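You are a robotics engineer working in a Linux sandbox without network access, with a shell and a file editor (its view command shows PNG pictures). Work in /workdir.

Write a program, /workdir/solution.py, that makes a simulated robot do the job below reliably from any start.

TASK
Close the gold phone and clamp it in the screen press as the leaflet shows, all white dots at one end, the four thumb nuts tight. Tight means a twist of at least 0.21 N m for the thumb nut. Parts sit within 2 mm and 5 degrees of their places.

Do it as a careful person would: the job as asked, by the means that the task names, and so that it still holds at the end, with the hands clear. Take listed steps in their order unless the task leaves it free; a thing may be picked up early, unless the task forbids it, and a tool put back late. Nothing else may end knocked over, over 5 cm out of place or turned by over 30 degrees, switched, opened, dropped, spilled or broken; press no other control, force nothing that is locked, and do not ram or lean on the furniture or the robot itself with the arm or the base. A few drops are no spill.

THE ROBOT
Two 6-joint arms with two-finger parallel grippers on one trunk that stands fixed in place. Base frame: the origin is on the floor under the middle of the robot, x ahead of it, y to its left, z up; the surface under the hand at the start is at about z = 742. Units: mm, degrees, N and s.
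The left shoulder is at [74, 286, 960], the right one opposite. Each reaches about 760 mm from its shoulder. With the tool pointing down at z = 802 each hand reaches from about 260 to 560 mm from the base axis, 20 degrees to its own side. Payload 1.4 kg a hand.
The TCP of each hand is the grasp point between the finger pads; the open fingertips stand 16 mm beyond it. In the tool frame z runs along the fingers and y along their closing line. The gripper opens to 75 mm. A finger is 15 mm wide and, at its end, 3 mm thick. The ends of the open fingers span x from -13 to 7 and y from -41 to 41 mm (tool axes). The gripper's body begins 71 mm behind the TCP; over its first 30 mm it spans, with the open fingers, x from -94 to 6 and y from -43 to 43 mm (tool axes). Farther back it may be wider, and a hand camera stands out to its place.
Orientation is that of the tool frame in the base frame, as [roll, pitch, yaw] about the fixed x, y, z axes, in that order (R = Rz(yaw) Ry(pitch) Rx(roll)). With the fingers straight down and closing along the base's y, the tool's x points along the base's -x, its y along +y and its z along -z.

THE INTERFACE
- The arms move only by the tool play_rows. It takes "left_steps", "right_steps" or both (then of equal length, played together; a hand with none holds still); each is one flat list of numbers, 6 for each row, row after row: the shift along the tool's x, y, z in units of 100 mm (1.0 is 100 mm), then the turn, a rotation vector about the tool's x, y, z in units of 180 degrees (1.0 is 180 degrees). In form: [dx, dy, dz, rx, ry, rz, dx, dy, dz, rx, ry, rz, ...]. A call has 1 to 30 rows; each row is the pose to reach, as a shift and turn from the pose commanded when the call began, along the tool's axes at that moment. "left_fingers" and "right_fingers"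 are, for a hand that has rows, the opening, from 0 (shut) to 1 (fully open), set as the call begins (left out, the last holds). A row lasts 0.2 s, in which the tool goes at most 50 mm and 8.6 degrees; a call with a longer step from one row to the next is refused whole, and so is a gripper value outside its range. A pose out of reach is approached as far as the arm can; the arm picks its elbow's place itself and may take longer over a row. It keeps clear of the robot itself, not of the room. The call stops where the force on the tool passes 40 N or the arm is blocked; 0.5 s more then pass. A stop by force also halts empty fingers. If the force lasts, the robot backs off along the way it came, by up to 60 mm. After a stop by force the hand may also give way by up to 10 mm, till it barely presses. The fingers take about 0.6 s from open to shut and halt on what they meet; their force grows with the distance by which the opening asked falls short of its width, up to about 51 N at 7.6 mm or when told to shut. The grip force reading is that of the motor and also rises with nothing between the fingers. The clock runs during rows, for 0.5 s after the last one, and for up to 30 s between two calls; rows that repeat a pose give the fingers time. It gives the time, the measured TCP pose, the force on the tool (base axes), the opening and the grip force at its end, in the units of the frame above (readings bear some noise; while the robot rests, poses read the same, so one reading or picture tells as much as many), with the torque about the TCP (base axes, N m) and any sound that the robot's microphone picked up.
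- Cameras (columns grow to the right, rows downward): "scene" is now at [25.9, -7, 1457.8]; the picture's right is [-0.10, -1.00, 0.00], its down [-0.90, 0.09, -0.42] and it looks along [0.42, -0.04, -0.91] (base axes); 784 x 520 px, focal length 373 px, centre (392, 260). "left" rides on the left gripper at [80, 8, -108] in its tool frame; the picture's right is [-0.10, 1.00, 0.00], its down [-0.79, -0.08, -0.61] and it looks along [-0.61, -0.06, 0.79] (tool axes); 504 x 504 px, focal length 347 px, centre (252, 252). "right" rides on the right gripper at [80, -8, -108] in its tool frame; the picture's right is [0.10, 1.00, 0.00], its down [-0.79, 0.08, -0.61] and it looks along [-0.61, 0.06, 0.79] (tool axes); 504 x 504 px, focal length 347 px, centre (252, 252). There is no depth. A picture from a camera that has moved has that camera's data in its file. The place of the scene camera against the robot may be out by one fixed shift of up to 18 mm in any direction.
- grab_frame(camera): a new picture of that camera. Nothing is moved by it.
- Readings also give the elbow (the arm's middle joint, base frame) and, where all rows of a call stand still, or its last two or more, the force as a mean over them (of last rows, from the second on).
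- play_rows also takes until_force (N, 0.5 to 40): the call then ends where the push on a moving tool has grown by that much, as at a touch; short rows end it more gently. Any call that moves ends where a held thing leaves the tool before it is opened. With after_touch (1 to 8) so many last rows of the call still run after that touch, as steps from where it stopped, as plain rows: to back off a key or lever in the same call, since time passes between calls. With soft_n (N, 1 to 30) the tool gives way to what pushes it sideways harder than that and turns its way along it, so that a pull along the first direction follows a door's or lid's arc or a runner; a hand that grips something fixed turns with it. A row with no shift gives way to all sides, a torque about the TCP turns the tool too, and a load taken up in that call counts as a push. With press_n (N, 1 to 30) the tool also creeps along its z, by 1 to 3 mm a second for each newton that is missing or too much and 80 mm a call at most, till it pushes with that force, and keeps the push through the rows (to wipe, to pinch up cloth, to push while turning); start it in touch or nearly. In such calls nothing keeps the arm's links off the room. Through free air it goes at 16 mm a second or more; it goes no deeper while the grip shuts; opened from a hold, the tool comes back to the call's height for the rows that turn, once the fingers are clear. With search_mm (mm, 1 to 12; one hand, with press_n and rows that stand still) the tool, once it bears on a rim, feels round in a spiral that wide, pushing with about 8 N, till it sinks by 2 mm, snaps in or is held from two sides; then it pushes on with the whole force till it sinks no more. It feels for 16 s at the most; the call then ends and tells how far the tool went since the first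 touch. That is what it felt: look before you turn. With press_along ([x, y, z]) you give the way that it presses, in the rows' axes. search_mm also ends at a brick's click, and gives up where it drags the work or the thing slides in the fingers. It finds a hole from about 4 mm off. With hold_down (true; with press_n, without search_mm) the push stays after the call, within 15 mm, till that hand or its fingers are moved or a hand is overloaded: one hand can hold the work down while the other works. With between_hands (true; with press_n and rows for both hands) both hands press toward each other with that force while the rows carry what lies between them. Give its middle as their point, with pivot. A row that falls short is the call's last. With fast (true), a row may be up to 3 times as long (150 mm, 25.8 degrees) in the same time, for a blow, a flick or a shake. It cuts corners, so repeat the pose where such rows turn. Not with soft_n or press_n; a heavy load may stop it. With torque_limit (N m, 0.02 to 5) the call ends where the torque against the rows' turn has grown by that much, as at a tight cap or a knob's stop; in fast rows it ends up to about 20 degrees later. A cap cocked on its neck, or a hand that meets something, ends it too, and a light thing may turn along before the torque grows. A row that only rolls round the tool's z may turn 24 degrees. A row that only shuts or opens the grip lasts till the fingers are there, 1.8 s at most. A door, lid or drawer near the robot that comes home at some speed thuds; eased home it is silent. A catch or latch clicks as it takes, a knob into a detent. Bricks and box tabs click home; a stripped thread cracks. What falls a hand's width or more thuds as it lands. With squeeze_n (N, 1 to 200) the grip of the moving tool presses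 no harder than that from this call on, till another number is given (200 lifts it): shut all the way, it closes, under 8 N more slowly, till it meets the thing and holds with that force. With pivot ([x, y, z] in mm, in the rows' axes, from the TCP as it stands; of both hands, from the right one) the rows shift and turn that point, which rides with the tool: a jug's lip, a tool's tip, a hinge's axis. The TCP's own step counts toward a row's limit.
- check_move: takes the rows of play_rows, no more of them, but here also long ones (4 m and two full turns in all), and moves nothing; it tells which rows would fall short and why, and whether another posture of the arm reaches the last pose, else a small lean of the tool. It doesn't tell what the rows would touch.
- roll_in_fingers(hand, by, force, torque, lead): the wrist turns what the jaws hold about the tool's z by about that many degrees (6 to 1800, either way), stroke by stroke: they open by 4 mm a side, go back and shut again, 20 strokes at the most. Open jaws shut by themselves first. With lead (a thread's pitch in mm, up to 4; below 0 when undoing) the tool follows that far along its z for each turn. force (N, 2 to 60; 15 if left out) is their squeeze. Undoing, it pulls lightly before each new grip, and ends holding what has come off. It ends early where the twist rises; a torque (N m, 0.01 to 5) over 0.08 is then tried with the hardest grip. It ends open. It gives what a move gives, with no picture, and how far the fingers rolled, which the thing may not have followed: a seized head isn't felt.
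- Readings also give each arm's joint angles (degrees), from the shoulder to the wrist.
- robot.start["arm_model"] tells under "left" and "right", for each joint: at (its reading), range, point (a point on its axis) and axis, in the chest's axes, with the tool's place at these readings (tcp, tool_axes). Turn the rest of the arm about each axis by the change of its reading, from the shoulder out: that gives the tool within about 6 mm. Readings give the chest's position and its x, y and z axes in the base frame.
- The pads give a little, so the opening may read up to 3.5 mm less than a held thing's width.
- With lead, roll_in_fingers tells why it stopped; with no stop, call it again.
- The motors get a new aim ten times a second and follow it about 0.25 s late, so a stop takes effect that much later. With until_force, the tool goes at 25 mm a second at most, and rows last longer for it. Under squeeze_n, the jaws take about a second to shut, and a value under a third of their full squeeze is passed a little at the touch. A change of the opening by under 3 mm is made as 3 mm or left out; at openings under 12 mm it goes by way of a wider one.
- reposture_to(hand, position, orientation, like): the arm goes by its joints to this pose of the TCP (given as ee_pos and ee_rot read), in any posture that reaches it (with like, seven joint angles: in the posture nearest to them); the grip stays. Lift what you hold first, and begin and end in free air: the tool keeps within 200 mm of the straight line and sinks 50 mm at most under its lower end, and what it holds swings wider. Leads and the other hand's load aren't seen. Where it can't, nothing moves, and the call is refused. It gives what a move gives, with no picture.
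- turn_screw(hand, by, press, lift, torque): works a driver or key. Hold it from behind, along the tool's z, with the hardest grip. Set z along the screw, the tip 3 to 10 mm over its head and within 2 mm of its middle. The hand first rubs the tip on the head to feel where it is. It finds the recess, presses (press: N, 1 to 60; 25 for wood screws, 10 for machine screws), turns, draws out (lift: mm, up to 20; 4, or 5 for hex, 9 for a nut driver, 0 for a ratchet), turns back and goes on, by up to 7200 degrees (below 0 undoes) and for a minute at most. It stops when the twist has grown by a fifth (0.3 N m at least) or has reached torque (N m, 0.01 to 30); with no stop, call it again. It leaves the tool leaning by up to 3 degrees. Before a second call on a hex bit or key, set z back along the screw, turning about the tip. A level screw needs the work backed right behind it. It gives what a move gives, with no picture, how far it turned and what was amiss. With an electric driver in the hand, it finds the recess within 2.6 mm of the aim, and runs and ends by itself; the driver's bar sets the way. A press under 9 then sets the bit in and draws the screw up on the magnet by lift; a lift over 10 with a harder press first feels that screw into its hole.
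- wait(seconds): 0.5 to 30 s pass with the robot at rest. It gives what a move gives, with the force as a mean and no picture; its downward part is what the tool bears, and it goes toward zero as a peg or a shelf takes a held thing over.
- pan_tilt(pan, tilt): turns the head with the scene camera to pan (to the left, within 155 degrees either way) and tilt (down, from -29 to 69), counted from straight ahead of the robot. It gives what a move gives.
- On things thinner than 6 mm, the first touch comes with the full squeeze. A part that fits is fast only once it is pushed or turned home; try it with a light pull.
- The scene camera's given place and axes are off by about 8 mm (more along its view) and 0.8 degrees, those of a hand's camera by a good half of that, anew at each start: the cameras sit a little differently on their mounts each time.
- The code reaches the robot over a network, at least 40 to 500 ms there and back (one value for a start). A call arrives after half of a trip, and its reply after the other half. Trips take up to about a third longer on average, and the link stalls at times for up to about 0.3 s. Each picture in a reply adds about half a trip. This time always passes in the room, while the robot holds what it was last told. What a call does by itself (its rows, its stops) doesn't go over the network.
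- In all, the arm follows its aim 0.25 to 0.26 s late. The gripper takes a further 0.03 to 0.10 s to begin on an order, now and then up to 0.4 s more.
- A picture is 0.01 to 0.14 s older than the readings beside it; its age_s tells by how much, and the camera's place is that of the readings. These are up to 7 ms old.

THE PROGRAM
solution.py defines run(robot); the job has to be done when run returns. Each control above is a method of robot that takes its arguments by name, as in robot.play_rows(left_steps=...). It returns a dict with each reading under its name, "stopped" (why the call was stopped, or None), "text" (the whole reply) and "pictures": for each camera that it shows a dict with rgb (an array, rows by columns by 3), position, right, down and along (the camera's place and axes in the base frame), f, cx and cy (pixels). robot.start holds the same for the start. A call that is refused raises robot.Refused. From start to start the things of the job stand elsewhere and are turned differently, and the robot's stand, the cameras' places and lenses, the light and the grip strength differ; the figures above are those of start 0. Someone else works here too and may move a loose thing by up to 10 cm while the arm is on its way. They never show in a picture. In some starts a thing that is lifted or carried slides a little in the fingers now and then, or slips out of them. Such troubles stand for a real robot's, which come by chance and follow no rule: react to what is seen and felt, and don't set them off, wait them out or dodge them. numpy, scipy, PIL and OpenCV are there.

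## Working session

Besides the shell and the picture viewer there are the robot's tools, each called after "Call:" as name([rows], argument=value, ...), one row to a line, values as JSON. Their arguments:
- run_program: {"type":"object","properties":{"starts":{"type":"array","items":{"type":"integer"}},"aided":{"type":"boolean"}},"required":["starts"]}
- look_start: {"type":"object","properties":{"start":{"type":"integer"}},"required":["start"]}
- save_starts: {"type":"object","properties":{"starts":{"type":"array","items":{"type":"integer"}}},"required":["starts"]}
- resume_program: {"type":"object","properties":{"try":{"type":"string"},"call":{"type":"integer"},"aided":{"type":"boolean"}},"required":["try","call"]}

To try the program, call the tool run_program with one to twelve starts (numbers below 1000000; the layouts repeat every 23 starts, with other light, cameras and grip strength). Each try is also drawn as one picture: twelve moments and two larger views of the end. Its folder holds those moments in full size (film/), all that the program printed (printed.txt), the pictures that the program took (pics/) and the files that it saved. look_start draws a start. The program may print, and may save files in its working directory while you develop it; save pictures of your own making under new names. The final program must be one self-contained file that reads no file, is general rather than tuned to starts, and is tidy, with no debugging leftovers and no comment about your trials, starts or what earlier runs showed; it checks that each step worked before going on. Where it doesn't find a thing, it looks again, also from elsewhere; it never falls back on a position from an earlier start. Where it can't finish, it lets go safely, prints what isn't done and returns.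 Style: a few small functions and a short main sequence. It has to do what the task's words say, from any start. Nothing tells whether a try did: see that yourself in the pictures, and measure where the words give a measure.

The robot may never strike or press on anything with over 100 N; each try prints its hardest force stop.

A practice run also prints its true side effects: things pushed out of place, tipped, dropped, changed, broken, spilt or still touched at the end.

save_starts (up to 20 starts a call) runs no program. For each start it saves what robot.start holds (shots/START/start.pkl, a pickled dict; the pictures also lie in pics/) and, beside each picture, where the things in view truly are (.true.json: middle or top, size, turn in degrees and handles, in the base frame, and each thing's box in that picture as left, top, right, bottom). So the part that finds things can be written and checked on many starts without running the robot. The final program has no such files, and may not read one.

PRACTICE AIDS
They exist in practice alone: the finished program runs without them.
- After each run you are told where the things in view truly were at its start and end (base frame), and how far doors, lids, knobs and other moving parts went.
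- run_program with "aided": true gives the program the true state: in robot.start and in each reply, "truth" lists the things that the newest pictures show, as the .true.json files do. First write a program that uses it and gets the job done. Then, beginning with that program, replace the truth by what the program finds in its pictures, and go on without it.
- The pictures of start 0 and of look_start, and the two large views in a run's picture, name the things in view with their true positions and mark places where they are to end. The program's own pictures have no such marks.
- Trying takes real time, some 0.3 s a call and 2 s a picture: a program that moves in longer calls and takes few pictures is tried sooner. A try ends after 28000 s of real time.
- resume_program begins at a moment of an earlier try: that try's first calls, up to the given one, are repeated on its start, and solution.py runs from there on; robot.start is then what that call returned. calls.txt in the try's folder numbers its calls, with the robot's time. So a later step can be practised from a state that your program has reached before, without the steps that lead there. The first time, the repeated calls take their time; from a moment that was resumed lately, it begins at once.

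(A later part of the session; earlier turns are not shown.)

```bash
cd /workdir && cat s/h_*.py s/i_*.py s/j_*.py s/z_*.py
```

```text
# ---------------------------------------------------------------- looking round

HEAD_POSES = ((10, 55), (20, 60), (0, 50))
WRIST_POSES = ((0, 0, 0, 140), (20, 20, 50, 110), (-10, -20, -50, 110), (25, -15, 0, 100))


def travel(bench, arm, goal, load=None, wanted_gap=22.0):
    """Takes an arm round the obstacles to these joint angles, gently at both ends."""
    speed = (35, 7.5) if load else (50, 14)
    path = np.vstack([arm.joints, arm.spaced([arm.joints, *route(bench, arm, np.array(goal), load, wanted_gap)], *speed)])
    setting_out, arriving = 0.6 * path[0] + 0.4 * path[1], path[-1] + np.outer((0.45, 0.15, 0), path[-2] - path[-1])
    arm.follow([setting_out, *path[1:-1], *arriving], *np.multiply(speed, 1.05))


def withdraw(arm, height=LIFT, **options):
    arm.follow([raised(arm, arm.tool.pose, height)], pace=10, **options)


def is_parked(arm):
    return np.abs(arm.joints - PARKED[arm.side]).max() < 5


def park(bench, arm):
    if not is_parked(arm):
        travel(bench, arm, PARKED[arm.side], wanted_gap=40)


def fold_arms(bench):
    """Takes the arms out of the head's view, drawing each in before it turns."""
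    for arm in bench.arms:
        arm.follow([np.r_[arm.joints[0], PARKED[arm.side][1:]], np.array(PARKED[arm.side])])


def hover(bench, arm, points, weights, wrist):
    """Takes a hand, with the wrist in a given pose, to where its camera shows most of some points."""
    lean, swing, roll, height = map(float, wrist)
    places = apply(bench.mat.pose, combinations(np.arange(-160, 120, 20), np.arange(-240, 200, 20), (height,)).T)
    poses = (shift(*places.T) @ turn(Z, bearing_of(arm.side, places))
             @ turn(Y, 180 - lean) @ turn(X, swing) @ turn(Z, roll))
    sights = apply(inv(poses @ arm.camera.local), points)
    off = norm(sights[..., :2] / np.maximum(sights[..., 2:], 1) - (0, -0.3), axis=-1)
    cost = 100 * strain(arm, obstacles(bench, arm, roomy=True), poses, FULL_OPENING, 70) - np.exp(-5 * off ** 2) @ weights
    park(bench, arm.other)
    if np.isfinite(cost.min()):
        travel(bench, arm, arm.solve(poses[cost.argmin()]), wanted_gap=50)


def views(bench, last_seen):
    """Views of the bench: from the head, then from the hands, first of where things were last seen."""
    for arm in bench.arms:
        park(bench, arm)
    for pan, down in HEAD_POSES:
        yield bench.overview(pan, down)
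    for point in (*last_seen, *apply(bench.mat.pose, 0.6 * bench.mat.shape.grid(2, 3, 0))):
        if point[2] > 0:
            arm = min(bench.arms, key=lambda one: abs(norm(point - SHOULDER[one.side]) - 450))
            hover(bench, arm, [point], [100], (15, 0, 0, 120))
            yield bench.picture(arm)


def survey(bench, missing, strayed=False):
    """Looks round until the missing things are found."""
    for view in views(bench, [thing.pose[:3, 3] for thing in missing]):
        if bench.mat not in missing:
            bench.track(view, NEAR if view.camera is bench.head else WIDE)
        elif not bench.find(view, bench.mat, (450, 100, SURFACE), 300):
            continue
        for part in bench.parts:
            if part not in missing and part.parent is bench.room and part.seen > WELL_SEEN and part.match < GOOD_MATCH:
                bench.find(view, part, part.pose[:3, 3], 130)
        height = {"screen": RAIL_HEIGHT * (not strayed)}
        missing = [part for part in bench.parts if part in missing and not (part.seen > WELL_SEEN and part.match > 0.85)
                   and not bench.find(view, part, apply(bench.mat.pose, (0, 0, height.get(part.kind, 0))), 370, strayed)]
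        dev_view(bench, view)  #DEV
        if not missing:
            return
    raise Trouble("not found: " + ", ".join(thing.kind for thing in missing))


def calibrate(bench, arm):
    """Looks at the parts with the wrist bent several ways, which teaches the arm's errors."""
    sizes = [norm(part.shape.half) for part in bench.parts]
    for wrist, opening in zip(WRIST_POSES, (FULL_OPENING, 25, 50, FULL_OPENING)):
        hover(bench, arm, [part.pose[:3, 3] for part in bench.parts], sizes, wrist)
        arm.grip(opening)
        view = bench.picture(arm)
        if wrist is WRIST_POSES[0]:
            align(view, [arm.tool, *arm.fingers], arm.fingers, NEAR)
        bench.track(view, WIDE)


# ---------------------------------------------------------------- moving parts

SQUEEZE = {"plate": 35.0, "nut": 20.0}
WEIGHT = {"plate": 2.5}
AWKWARD = 3.0
HELD = (0.7, 0.7, 0.2, 0.5, 0.5, 1.5)
SLIDING = (0.3, 0.3, 0.15, 0.4, 0.4, 0.5)
NUDGED = (0.4, 0.4, 0.0, 0.0, 0.0, 0.3)
LET_GO = (0.7, 0.7, 0.5, 1, 1, 1)


def hold_of(arm, part):
    return inv(part.pose) @ arm.tool.pose


def is_holding(arm, part):
    return -5 < arm.opening - width_in(part, hold_of(arm, part)) < 2


def misfit(part, place):
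    """How far a part's corners are beside their places at most, and how far each is above."""
    corners = part.shape.grid(2, 2, 0) * (part.kind != "nut")
    off = apply(inv(place.pose) @ part.pose, corners) - corners
    dev_log("  misfit", part.kind, to_twist(inv(place.pose) @ part.pose), part.match)  #DEV
    return np.abs(off[:, :2]).max() - (part.kind == "nut"), off[:, 2]


def sight(bench, arm, part, from_afar):
    """Looks at a part, and from afar seeks it near by if it fits poorly. It must not have moved much."""
    expected = part.pose
    part.doubt((3, 3, 0, 0, 0, 3))
    view = bench.look(arm, part)
    if from_afar and part.match < SURE_MATCH and part.parent is bench.room:
        bench.find(view, part, expected[:3, 3], 130, strayed=True)
    change = to_twist(inv(expected) @ part.pose)
    missed = part.match < GOOD_MATCH - 0.1 and (from_afar or part.seen > WELL_SEEN)
    if missed or norm(change[:3]) > 15 or abs(change[5]) > 15:
        raise Trouble(f"the {part.kind} is not where it was")


def approach(bench, arm, part, hold, opening):
    """Brings the fingers, opened so far, from above to a pose on a part."""
    park(bench, arm.other)
    arm.grip(opening)
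    travel(bench, arm, vantage(bench, arm, part.pose @ hold))
    sight(bench, arm, part, from_afar=True)
    travel(bench, arm, raised(arm, part.pose @ hold, LIFT))
    sight(bench, arm, part, from_afar=False)
    arm.steer(shift(z=2) @ part.pose @ hold, 1.3, 2.5, tries=6)
    arm.steer(shift(z=-0.7) @ part.pose @ hold, 3, 0.9, tries=5)
    dev_log("  pick miss", arm.miss(part.pose @ hold))  #DEV


def pick(bench, arm, part, hold):
    approach(bench, arm, part, hold, width_in(part, hold) + (14 if part.parent is bench.room else 6))
    arm.grip(0, SQUEEZE.get(part.kind, 17.0))
    dev_log("  grip", part.kind, width_in(part, hold), arm.opening)  #DEV
    if not is_holding(arm, part):
        raise Trouble(f"the {part.kind} was not gripped")
    off = to_twist(inv(arm.tool.pose) @ part.pose @ hold)
    part.hang(arm.tool, from_twist(off * (1, 0, 1, 1, 1, part.kind in ROUND_WIDTH)) @ inv(hold), HELD)
    arm.hold, arm.weight = hold, WEIGHT.get(part.kind, 0.3)
    bench.look(arm, part)
    dev_log("  held", to_twist(inv(hold) @ hold_of(arm, part)), part.match)  #DEV
    withdraw(arm)


def push(bench, part):
    """Pushes a part that is hard to hold with the shut fingertips, and finds it again."""
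    arm, start, move = plan_push(bench, part)
    approach(bench, arm, part, start, 3)
    path = shift(*np.outer(move, (0.1, 0.4, 0.7, 1, 0.9))) @ shift(z=-4) @ part.pose @ start
    arm.follow(arm.solve(path), pace=5)
    withdraw(arm)
    survey(bench, [part], strayed=True)
    dev_mark(bench, "pushed")  #DEV


def check_press(bench):
    if bench.base.seen > WELL_SEEN and bench.base.match < 0.3:
        raise Trouble("the press is not where it was")


def watch(bench, arm, part):
    """Looks at the part in the hand, which may have slid, and at what it may have nudged."""
    if not is_holding(arm, part):
        raise Trouble(f"the {part.kind} has slipped out")
    part.doubt(SLIDING)
    for other in bench.parts:
        other.doubt(NUDGED if other is not part else EXACT)
    bench.look(arm, part)


def lower(bench, arm, part, entry):
    """Lowers a held part onto its place, past guides of height `entry`, until it is seen to sit there."""
    def over(height):
        return bench.place.pose @ shift(z=height) @ hold_of(arm, part)

    travel(bench, arm, raised(arm, over(entry), LIFT), part)
    watch(bench, arm, part)
    for leeway in (1.0, 1.1, 1.3, 1.6):
        check_press(bench)
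        arm.steer(over(entry + 4), 2.5, 2.5)
        watch(bench, arm, part)
        arm.steer(over(entry + 2), 0.6, 1.2, tries=8)
        if entry > 4:
            arm.steer(over(entry - 3), 1, 2, tries=4)
        arm.steer(over(-0.8), 2, 1, tries=5)
        watch(bench, arm, part)
        beside, above = misfit(part, bench.place)
        if beside < leeway * (0.9 + 0.4 * (entry > 2)) and above.mean() < leeway * (0.8 + 0.06 * entry):
            return
    raise Trouble(f"the {part.kind} does not go down")


def let_go(arm):
    arm.weight = 0.0
    arm.follow([arm.solve(shift(z=8) @ arm.tool.pose)], pace=2.5, **arm.fingers_to(arm.opening + 6))
    withdraw(arm, LIFT - 8)


def put(bench, arm, part, parent, place, entry):
    """Puts the part in the hand at its place on a parent."""
    bench.place.hang(parent, place, EXACT)
    lower(bench, arm, part, entry)
    part.hand_over(parent, LET_GO)
    let_go(arm)


def lay_down(bench, arm, part, spot):
    """Lays the part in the hand on a free spot."""
    travel(bench, arm, raised(arm, spot @ arm.hold, LIFT), part)
    watch(bench, arm, part)
    arm.steer(spot @ shift(z=3) @ arm.hold, 5, 2.5, tries=5)
    arm.steer(spot @ arm.hold, 6, 1.2, tries=5)
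    watch(bench, arm, part)
    bench.lay(part, levelled(part.pose, spot[2, 3]))
    let_go(arm)


def set_aside(bench, arm, part):
    spots = free_spots(bench, part, 300)
    cost = strain(arm, obstacles(bench, arm, part), spots @ arm.hold, arm.opening + 14)
    if not np.isfinite(cost).any():
        raise Trouble(f"there is no room for the {part.kind}")
    lay_down(bench, arm, part, spots[cost.argmin()])


def free_hand(bench, arm):
    """Empties a hand and lifts it clear. What it holds is set aside; what it has lost is taken to lie under it."""
    arm.rest()
    for part in bench.parts:
        if part.parent is arm.tool and is_holding(arm, part):
            withdraw(arm)
            return set_aside(bench, arm, part)
        if part.parent is arm.tool:
            bench.lay(part, resting(part.shape, part.pose, bench.supports(part)))
            part.match = 0.0
    let_go(arm)


def recover(bench, part):
    """Frees the hands, and seeks the part at work and the press if they were not seen where they should be."""
    for arm in bench.arms:
        if not is_parked(arm):
            free_hand(bench, arm)
    lost = [thing for thing in (bench.base, part) if thing.match < GOOD_MATCH and (thing is part or thing.seen > WELL_SEEN)]
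    if lost:
        survey(bench, lost, strayed=True)


def persist(bench, part, step, tries=10):
    """Repeats a step, which is told how often it has been tried, until it gives a result."""
    trouble = None
    for count in range(tries):
        try:
            if trouble:
                recover(bench, part)
            trouble = None
            if result := step(count):
                return result
        except Trouble as error:
            trouble = error
            dev_log("TROUBLE", trouble)  #DEV
            dev_mark(bench, "trouble")  #DEV
    raise trouble or Trouble(f"the {part.kind} is not in its place")


def bring(bench, part, parent, offset, entry):
    """Brings a part to its place on a parent, by way of free spots where the arms need that."""
    places = shift(*offset) @ turn(Z, np.arange(0, 360, max(30, SYMMETRY.get(part.kind, 360))))

    def step(count):
        if part.parent is bench.room and efforts(bench, part, part.pose[None], 10).min() > AWKWARD + count:
            return push(bench, part)
        arm, hold, target, place = plan_transfer(bench, part, parent, places)
        pick(bench, arm, part, hold)
        if target is not parent:
            return lay_down(bench, arm, part, place)
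        put(bench, arm, part, parent, place, entry)
        bench.look(arm, part)
        beside, above = misfit(part, bench.place)
        dev_mark(bench, part.kind)  #DEV
        return part.match > GOOD_MATCH - 0.04 * count and max(beside - 1.7, above.max() - 1.3 - 0.06 * entry) < 0.15 * count

    persist(bench, part, step)


# ---------------------------------------------------------------- thumb nuts

PITCH, THREAD_START, NEARLY_HOME = 1.25, 48.5, 6 * 360 - 15
NUT_OPENING, NUT_CORNERS, STROKE_STEP = 42.0, 26.0, 7.5
TIGHT, TAUT = 0.34, 0.08


def plan_strokes(bench, nut, spans):
    """The arm and its holds round a nut, clockwise, that make the longest and easiest stroke of these."""
    options = []
    for arm, lean in itertools.product(bench.arms, (8.0, 16.0, 24.0, 32.0)):
        azimuths = bearing_of(arm.side, nut.pose[:3, 3]) - heading(nut.pose) - STROKE_STEP * np.arange(-15, 16)
        holds = leaning_holds(0.0, 6.0, azimuths, lean)
        cost = strain(arm, obstacles(bench, arm, nut), nut.pose @ holds, NUT_OPENING, 10) + 0.3 * is_parked(arm)
        options += [((1 + cost[a:a + count + 1].mean() + lean / 60) / count, arm, holds[a:a + count + 1])
                    for count in np.int64(np.divide(spans, STROKE_STEP)) for a in range(len(cost) - count)]
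    cost, arm, holds = min(options, key=lambda option: option[0])
    dev_log("strokes", cost, arm.side, len(holds), 180 - tilt(holds[0]))  #DEV
    if not np.isfinite(cost):
        raise Trouble("a nut cannot be reached")
    return arm, holds


def reach_nut(bench, arm, nut, hold):
    park(bench, arm.other)
    if abs(arm.opening - NUT_OPENING) > 3:
        arm.grip(NUT_OPENING)
    travel(bench, arm, raised(arm, nut.pose @ hold, LIFT))
    bench.base.doubt((1, 1, 0, 0, 0, 1))
    bench.look(arm, nut)
    check_press(bench)
    arm.steer(nut.pose @ hold, 2, 1.2)


def wind(nut, degrees):
    nut.wound += degrees
    nut.local = nut.local @ shift(z=-PITCH * degrees / 360)


def turned_since(arm, start):
    return (10 - heading(arm.tool.pose @ inv(start))) % 360 - 10


def stroke(arm, nut, degrees):
    """Grips a nut lightly and turns it clockwise; the first stroke presses it onto the thread."""
    start, (swing, press) = arm.tool.pose, (23, 1) if nut.wound else (12, 3)
    angles = np.linspace(0, -degrees - 1, int(degrees / swing) + 2)[1:]
    path = arm.solve(shift(z=-press) @ nut.pose @ turn(Z, angles) @ hold_of(arm, nut))
    try:
        arm.follow(np.clip(path, JOINT_LOW, JOINT_HIGH), 60, swing + 1, **arm.fingers_to(0, 20))
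    finally:
        wind(nut, turned_since(arm, start) * is_holding(arm, nut))
        dev_log("stroke", degrees, nut.wound, arm.opening, arm.twist, arm.miss(arm.frames(path[-1])[-1]), dev_truth(arm.robot, nut))  #DEV
    if not is_holding(arm, nut):
        raise Trouble("a nut was not gripped")
    arm.own_twist += 0.1 * np.clip(arm.twist, -0.1, 0.1)


def swing_back(arm, nut, holds):
    path = arm.solve(shift(z=1) @ nut.pose @ holds[::3])
    arm.follow(path[path[:, 5] < max(arm.joints[5] - 5, path[1, 5])][::-1], 60, 24, **arm.fingers_to(NUT_OPENING))
    arm.steer(nut.pose @ holds[0], 2.5, 2)


def check_height(bench, arm, nut):
    """Takes back counted turns which a nut is seen not to have made."""
    nut.forget(1.0, (0.1, 0.1, 1.5, 0.1, 0.1, 0.1))
    bench.look(arm, nut)
    behind = nut.error[2, 3]
    dev_log("  behind", behind, nut.match)  #DEV
    nut.forget(1.0, (0.1, 0.1, 0.3, 0.1, 0.1, 0.1))
    if behind > 1.5:
        wind(nut, -min(nut.wound, (behind - 0.7) * 360 / PITCH))


def run_down(bench, nut):
    """Winds a nut down until it is nearly home. Any farther, and it would tilt the plate."""
    arm, holds = plan_strokes(bench, nut, (45, 90, 135, 180, 225))
    reach_nut(bench, arm, nut, holds[0])
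    for _ in range(60):
        stroke(arm, nut, np.clip(NEARLY_HOME - nut.wound, 5, STROKE_STEP * (len(holds) - 1)))
        if nut.wound > NEARLY_HOME - 12:
            check_height(bench, arm, nut)
        if nut.wound > NEARLY_HOME - 12:
            withdraw(arm, **arm.fingers_to(NUT_OPENING))
            return True
        swing_back(arm, nut, holds)
    raise Trouble("a nut does not run down")


def grip_flats(arm, nut, holds):
    """Takes the hardest grip, a little farther round if the fingers met the nut's corners."""
    arm.grip(0)
    if arm.opening > NUT_CORNERS:
        arm.grip(NUT_OPENING)
        arm.steer(nut.pose @ holds[3], 2, 1.2)
        arm.grip(0)
    if not is_holding(arm, nut):
        raise Trouble("a nut was not gripped")


def tighten(bench, nut, most):
    """Turns a nut in small steps until the wrist feels it tight. Tells by how many degrees it gave way."""
    arm, holds = plan_strokes(bench, nut, (45, most + 30))
    reach_nut(bench, arm, nut, holds[0])
    grip_flats(arm, nut, holds)
    slack, hold, angle = arm.tool.pose, hold_of(arm, nut), 0.0
    while arm.twist < TIGHT and angle < STROKE_STEP * (len(holds) - 4):
        if arm.twist < TAUT:
            slack = arm.tool.pose
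        angle += 0.7 + 5 * (TIGHT - max(arm.twist, -TAUT))
        arm.play([arm.solve(shift(z=1) @ nut.pose @ turn(Z, -angle) @ hold)])
        dev_log("  twist", arm.twist, heading(arm.tool.pose), arm.opening, arm.miss(nut.pose @ holds[0])[2], dev_truth(arm.robot, nut))  #DEV
    given = max(1.0, turned_since(arm, slack)) if arm.twist >= TIGHT else most
    dev_log("tightened", given, arm.twist, arm.opening, arm.own_twist, "low", arm.miss(nut.pose @ holds[0])[2])  #DEV
    withdraw(arm, **arm.fingers_to(NUT_OPENING))
    dev_mark(bench, "tight")  #DEV
    return given


def fit_nut(bench, nut, stud):
    bring(bench, nut, bench.base, (*stud, THREAD_START), 7)
    nut.hang(bench.base, shift(*stud, THREAD_START), (0.1, 0.1, 0.3, 0.1, 0.1, 0.1))
    persist(bench, bench.base, lambda _: run_down(bench, nut), 4)
    dev_mark(bench, "run down")  #DEV


def tighten_all(bench, nuts):
    """Tightens the nuts crosswise, a little at a time, until a whole round finds each one tight."""
    for most in (30, 45, 60, 90, 90, 90, 90, 90):
        if max(persist(bench, bench.base, lambda _: tighten(bench, nut, most), 4) for nut in nuts) < 6:
            return
    raise Trouble("the nuts do not stay tight")


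# ---------------------------------------------------------------- the job

def get_ready(bench):
    fold_arms(bench)
    survey(bench, [bench.mat, *bench.parts])
    for arm in bench.arms[::-1]:
        calibrate(bench, arm)
    bench.rails.hang(bench.room, levelled(bench.parts[KINDS.index("screen")].pose, SURFACE), EXACT)
    dev_mark(bench, "calibrated")  #DEV


def leaflet(bench):
    """The steps in their order. Each part gets the heading of the base, which puts all white dots at one end."""
    base, plate, pad, second_pad, screen, phone, battery, *nuts, board = bench.parts
    return [("finding the parts", get_ready),
            ("first pad", bring, pad, base, (0, 0, 16.5), 8),
            ("phone", bring, phone, base, (0, 0, 21.7), 3),
            ("board", bring, board, phone, (*BOARD_POCKET, 1.3), 1.5),
            ("battery", bring, battery, phone, (*BATTERY_POCKET, 1.3), 1.5),
            ("screen", bring, screen, phone, (0, 0, 6.3), 1),
            ("second pad", bring, second_pad, phone, (0, 0, 9.3), 0),
            ("plate", bring, plate, base, (0, 0, 35.3), 20),
            *[("a nut", fit_nut, nut, stud) for nut, stud in zip(nuts, STUDS[[0, 2, 1, 3]])],
            ("tightening the nuts", tighten_all, nuts)]


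def stand_clear(bench):
    for arm in bench.arms:
        try:
            if any(part.parent is arm.tool for part in bench.parts) or arm.tool.pose[2, 3] < SURFACE + 80:
                free_hand(bench, arm)
            park(bench, arm)
        except (Trouble, bench.robot.Refused) as trouble:
            print(f"The {arm.side} hand is not clear: {trouble}.")


def run(robot):
    robot = DevRobot(robot)  #DEV
    bench = Bench(robot)
    steps = leaflet(bench)
    dev_resume(bench, steps)  #DEV
    for done, (_, action, *details) in enumerate(steps):
        _DEV["left"] = len(steps) - done  #DEV
        try:
            action(bench, *details)
        except (Trouble, robot.Refused) as trouble:
            print(f"Stopped: {trouble}. Not done:", ", ".join(step[0] for step in steps[done:]))
            break
    stand_clear(bench)
    bench.overview(*HEAD_POSES[0])  #DEV
    dev_mark(bench, "end")  #DEV
```

```bash
cd /workdir && echo 2400 > limit.txt && cat resume.txt; cat devhead.py; python3 build.py && cat lg.sh fl.sh tw.sh t14.py ed.py d2.py
```

```text
/workdir/runs/023_start1/mark_289.pkl 1


import pickle as _pk, time as _tm, os as _os
np.set_printoptions(precision=2, suppress=True, linewidth=200)
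_DEV = dict(calls=0, pics=0, t=0.0, truth=None)
def _fmt(a):
    if isinstance(a, (float, np.floating)): return '%.2f' % a
    return str(a)
def dev_log(*a):
    with open('log.txt', 'a') as f: f.write('[%d %.0fs] ' % (_DEV['calls'], _DEV['t']) + ' '.join(_fmt(x) for x in a) + '\n')
def dev_view(bench, view):
    dev_log('  pic', _DEV['pics'], ' '.join('%s:%.2f/%.0f' % (t.kind[:5], t.match, t.seen) for t in bench.scenery() if t.seen > 5 and (t.kind != 'robot' or t.parent is view.camera.parent)))
    with open('views.pkl', 'ab') as f:
        _pk.dump(dict(call=_DEV['calls'], pic=_DEV['pics'], camera=view.camera.pose, things=[(t.kind if t.kind != 'robot' else {id(PALM): 'palm', id(DECK): 'deck', id(FINGERS[1]): 'f1', id(FINGERS[-1]): 'f-1'}[id(t.shape)], t.pose, t.match, t.seen, bench.belief.nodes.index(t), t.parent and bench.belief.nodes.index(t.parent)) for t in bench.scenery()]), f)
def dev_state(bench):
    N = bench.belief.nodes
    return dict(cov=bench.belief.cov.astype(np.float64), nodes=[(n.parent and N.index(n.parent), n.local, n.error) for n in N], arms=[{k: v for k, v in a.__dict__.items() if isinstance(v, (np.ndarray, float, int))} for a in bench.arms], dev=dict(_DEV), wound=[n.wound for n in N])
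def dev_load(bench, s):
    N = bench.belief.nodes
    bench.belief.cov = s['cov'].copy()
    for n, (p, l, e) in zip(N, s['nodes']): n.parent, n.local, n.error = (None if p is None else N[p]), l, e
    for n, w in zip(N, s.get('wound', [])): n.wound = w
    for a, d in zip(bench.arms, s['arms']): a.__dict__.update(d)
    _DEV.update(s['dev'])
def dev_mark(bench, name):
    dev_log('MARK', name)
    _pk.dump(dev_state(bench), open('mark_%d.pkl' % _DEV['calls'], 'wb'))
class DevRobot:
    def __init__(s, robot):
        s._r, s.start, s.Refused = robot, robot.start, robot.Refused
        if robot.start.get('time_s'):
            s.start = {**_pk.load(open('/workdir/shots/0/start.pkl', 'rb')), 'time_s': 1}
        with open('calls.pkl', 'ab') as f: _pk.dump(('start', {}, dict(robot.start), 0), f)
    def __getattr__(s, name):
        def call(**kw):
            if _os.path.exists('/workdir/STOP') or _os.path.exists('STOP') or _DEV['t'] > float(open('/workdir/limit.txt').read()): raise RuntimeError('dev cut-off')
            r = getattr(s._r, name)(**kw)
            _DEV['calls'] += 1; _DEV['t'] = r.get('time_s', _DEV['t']); _DEV['pics'] += name == 'grab_frame'
            s.last = r
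            d = dict(r); d['pictures'] = {k: {**p, 'rgb': cv2.imencode('.png', p['rgb'], [cv2.IMWRITE_PNG_COMPRESSION, 1])[1]} for k, p in r.get('pictures', {}).items()}
            with open('calls.pkl', 'ab') as f: _pk.dump((name, kw, d, _DEV['calls']), f)
            if r.get('stopped'): dev_log('STOPPED', r['stopped'])
            for line in r.get('text', '').split('\n'):
                if 'heard' in line or 'out of reach' in line: dev_log('TEXT', line[:300])
            return r
        return call

def dev_resume(bench, steps):
    if not bench.robot.start.get('time_s'): return False
    path, skip = open('/workdir/resume.txt').read().split()
    dev_load(bench, _pk.load(open(path, 'rb')))
    del steps[:len(steps) - _DEV['left'] + int(skip)]
    return True

def dev_truth(robot, nut):
    A = robot.last.get('truth') or []
    T = [t for t in A if t['name'] == 'thumb nut']
    if not T: return ''
    t = min(T, key=lambda t: norm(nut.pose[:2, 3] - t['centre'][:2]))
    return 'true yaw %d z %d %s' % (t['yaw'], t['centre'][2], t['foot_top_z']) + ''.join(' plate %s %d %s' % (p['centre'][:2], p['yaw'], p['foot_top_z']) for p in A if p['name'] == 'press plate')
#!/bin/bash
# lg.sh run [from to] : short log
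grep -v "steer\|route\| pic \|twist\|stroke \| gap \|pick miss\|  grip\|find " /workdir/runs/$1/log.txt | sed 's/np.float64(\([0-9.]\{1,4\}\)[0-9e-]*)/\1/g; s/  */ /g' | awk -v a=${2:-0} -v b=${3:-99999} '{n=substr($1,2)+0; if(n>=a&&n<=b)print}' | cut -c1-${W:-150}
#!/bin/bash
sed 's/np.float64(\([0-9.]\{1,4\}\)[0-9e-]*)/\1/g; s/  */ /g' /workdir/runs/$1/log.txt | awk -v a=${2:-0} -v b=${3:-99999} '{n=substr($1,2)+0; if(n>=a&&n<=b)print}' | cut -c1-${W:-160}
#!/bin/bash
# tw.sh run a b : compact view of the tightening
W=200 ./fl.sh $1 $2 $3 | sed 's/\.0\b//g; s/\[\([0-9]*\) [0-9]*s\]/\1/' | awk '/ twist /{printf "%s/%s ", $3,$9; next} / stroke /{s=$0; sub(/\[.*\] true yaw/,"y",s); printf "\n%s  :: ", s; next} /tightened|TROUBLE|strokes/{printf "\n%s", $0}'; echo
from t11 import *
g=static('022_start1'); v,T=g(9); M=[t for t in T if t.name=='mat'][0].pose; S=[t for t in T if t.name=='screen'][0].pose
def tb(k):
    b=true_bench(k); s=b.parts[4]
    if s.pose[2,3]<0: return None
    sp=shift(*s.pose[:2,3],SURFACE)@turn(Z,45.)
    b.mat.hang(b.room,sp@shift(*-(inv(M)@S)[:2,3]),EXACT); b.rails.hang(b.room,sp,EXACT); return b
if __name__=='__main__':
  for k in range(23):
    b=tb(k)
    if not b: print(k,'-'); continue
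    out=[]
    for p in b.parts[1:]:
        if p.pose[2,3]<0: continue
        E=efforts(b,p,p.pose[None],10)[0]
        if E.min()>2:
            o=min([q for q in b.parts[1:] if q is not p],key=lambda q:norm(q.pose[:3,3]-p.pose[:3,3])); sv=b.belief.save(); o.hang(b.room,shift(z=-742),EXACT)
            out.append('%s %.1f w/o %s %.1f'%(p.kind,E.min(),o.kind,efforts(b,p,p.pose[None],10).min())); b.belief.restore(sv)
        elif p.pose[0,3]<240:
            a,h=np.unravel_index(E.argmin(),E.shape); vantage(b,b.arms[a],p.pose@holds_on(p)[0][h])
    print(k,out)
def sub(f,a,b):
    import glob
    f=glob.glob('/workdir/s/'+f+'_*')[0] if len(f)==1 else f
    s=open(f).read(); assert s.count(a)==1,(f,a,s.count(a)); open(f,'w').write(s.replace(a,b))
def func(f,name,text):
    """replace a def (any indent) by text"""
    import glob,re
    f=glob.glob('/workdir/s/'+f+'_*')[0] if len(f)==1 else f
    L=open(f).read().split('\n'); I=[i for i,l in enumerate(L) if re.match(r'\s*(def|class) '+name+r'[(:]',l)]; assert len(I)==1,(name,I)
    i=I[0]; ind=len(L[i])-len(L[i].lstrip()); j=i+1
    while j<len(L) and (not L[j].strip() or len(L[j])-len(L[j].lstrip())>ind): j+=1
    while not L[j-1].strip(): j-=1
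    if not text:
        while j<len(L)-1 and not L[j].strip(): j+=1
    open(f,'w').write('\n'.join(L[:i]+(text.strip('\n').split('\n') if text else [])+L[j:]))
import json,pickle,glob,time,sys,os
from mont import mont
for _f in sorted(glob.glob('/workdir/s/[a-y]_*.py')): exec(compile(open(_f).read(),_f,'exec'))
np.set_printoptions(precision=2,suppress=True,linewidth=200)
def campose(p):
    U,_,V=np.linalg.svd(np.stack([p['right'],p['down'],p['along']],1)); return from_axes(U@V,p['position'])
def draw(view,things,wanted=None,scale=2,crop=None):
    im=cv2.resize(view.rgb[:,:,::-1].astype(np.uint8),None,fx=scale,fy=scale,interpolation=cv2.INTER_CUBIC)
    E=Edges(view,things,wanted or [t for t in things if len(t.shape.samples)],1,3)
    if len(E.owner):
      off,q=E.nearest(np.zeros(len(E.owner)),1)
      for p,o,qq in zip((E.pixels+.5)*scale,off,q):
        cv2.circle(im,(int(p[0]),int(p[1])),0 if scale<3 else 1,(0,255,0) if abs(o)<1.3 and qq>.5 else (255,0,255),-1)
    if crop: im=im[int(crop[2]*scale):int(crop[3]*scale),int(crop[0]*scale):int(crop[1]*scale)].copy()
    return im
def truth_of(things):
    return [(t['name'].split()[-1],shift(*t['centre'][:2],t['foot_top_z'][0])@turn(Z,t['yaw'])) for t in things if 'tablet' not in t['name'] and t['name'].split()[-1] in SHAPES]
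def loadall(f):
    out=[]
    with open(f,'rb') as h:
        while True:
            try: out.append(pickle.load(h))
            except Exception: return out
def rundir(run): return sorted(glob.glob(f'/workdir/runs/{run}*'))[0] if not os.path.isdir(f'/workdir/runs/{run}') else f'/workdir/runs/{run}'
def calls(run): return loadall(rundir(run)+'/calls.pkl')
def dev_log(*a): print(*['%.2f'%x if isinstance(x,float) else x for x in a])
def dev_view(*a): pass
def dev_mark(*a): pass
def static(run):
    """views of a run: {pic no: (view, things)} as the program believed after the picture"""
    C={c[3]:c for c in calls(run)}; out={}
    S=dict(SHAPES,palm=PALM,deck=DECK,**{'f1':FINGERS[1],'f-1':FINGERS[-1]})
    for v in loadall(rundir(run)+'/views.pkl'):
        k=v['call']
        while C[k][0]!='grab_frame': k-=1
        out[v['pic']]=(v,list(C[k][2]['pictures'].values())[0])
    def get(i):
        v,p=out[i]; B=Belief(); cam=Node(B,None,v['camera'],[0]*6); T=[]
        for kind,pose,m,s,idx,par in v['things']:
            t=Node(B,None,pose,[0]*6,S[kind],kind if kind in SHAPES else 'robot'); t.match,t.seen,t.idx,t.par,t.name=m,s,idx,par,kind; T.append(t)
        return View({**p,'rgb':p['rgb'] if p['rgb'].ndim==3 else cv2.imdecode(p['rgb'],1)},cam),T
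    get.keys=list(out); get.raw=out
    return get
def meas(r,side): return from_axes(Rotation.from_euler('xyz',r[side+'_ee_rot'],degrees=True).as_matrix(),r[side+'_ee_pos'])
def chain(run,side):
    C=calls(run); cmd=meas(C[0][2],side); out=[]; q=joints_for(side,cmd)
    for name,kw,r,n in C[1:]:
        if name=='play_rows' and side+'_steps' in kw:
            rows=np.reshape(kw[side+'_steps'],(-1,6))*np.repeat((100,180),3)
            P=np.array([cmd]+[cmd@from_twist(x) for x in rows]); cmd=P[-1]
            if 'now the measured' in r['text']: cmd=meas(r,side)
            out.append(dict(n=n,Q=joints_for(side,P),q0=q,q=joints_for(side,meas(r,side)),r=r,kw=kw)); q=out[-1]['q']
        elif 'now the measured' in r.get('text',''): cmd=meas(r,side)
    return out
def torques(side,q,r):
    L=list(itertools.accumulate(link_steps(side,q),np.matmul)); p=L[-1][:3,3]
    F,M=np.array(r[side+'_wrist_force']),np.array(r[side+'_torque'])
    return np.array([L[k+1][:3,AXES[k]]@(M+np.cross(p-L[k+1][:3,3],F)/1000) for k in range(6)])
def fineq(r,side='left'):
    j=np.array(r[side+'_joint angles']); s=-1 if side=='left' else 1
    q=np.array([s*j[0],j[1],j[3]-13.76,j[4]+13.76,s*(j[5]-90),s*j[6]]); T=tool_pose(side,q)
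    J=np.array([to_twist(inv(T)@tool_pose(side,q+.01*e))/.01 for e in np.eye(6)]).T
    return q+np.linalg.solve(J.T@J+np.eye(6),J.T@to_twist(inv(T)@meas(r,side)))
def plot(series,out='/workdir/pics/m.png',w=1500,h=170):
    ims=[]
    for name,Y in series:
        Y=np.array(Y,float); im=np.full((h,w,3),255,np.uint8); lo,hi=Y.min(),Y.max(); sc=(h-14)/(hi-lo+1e-9)
        cv2.line(im,(0,int(h-7+lo*sc)),(w,int(h-7+lo*sc)),(200,200,200)); cv2.line(im,(0,h-1),(w,h-1),(0,0,0))
        for y,c in zip(Y,[(255,0,0),(0,0,255),(0,160,0),(0,0,0)]):
            p=np.c_[np.linspace(5,w-5,len(y)),h-7-(y-lo)*sc].astype(int); cv2.polylines(im,[p],False,c,1,cv2.LINE_AA)
            for x in p: cv2.circle(im,tuple(map(int,x)),2,c,-1)
        cv2.putText(im,'%s %.2f..%.2f'%(name,lo,hi),(w-220,14),0,.5,(0,0,0)); ims.append(im)
    cv2.imwrite(out,np.vstack(ims))
```

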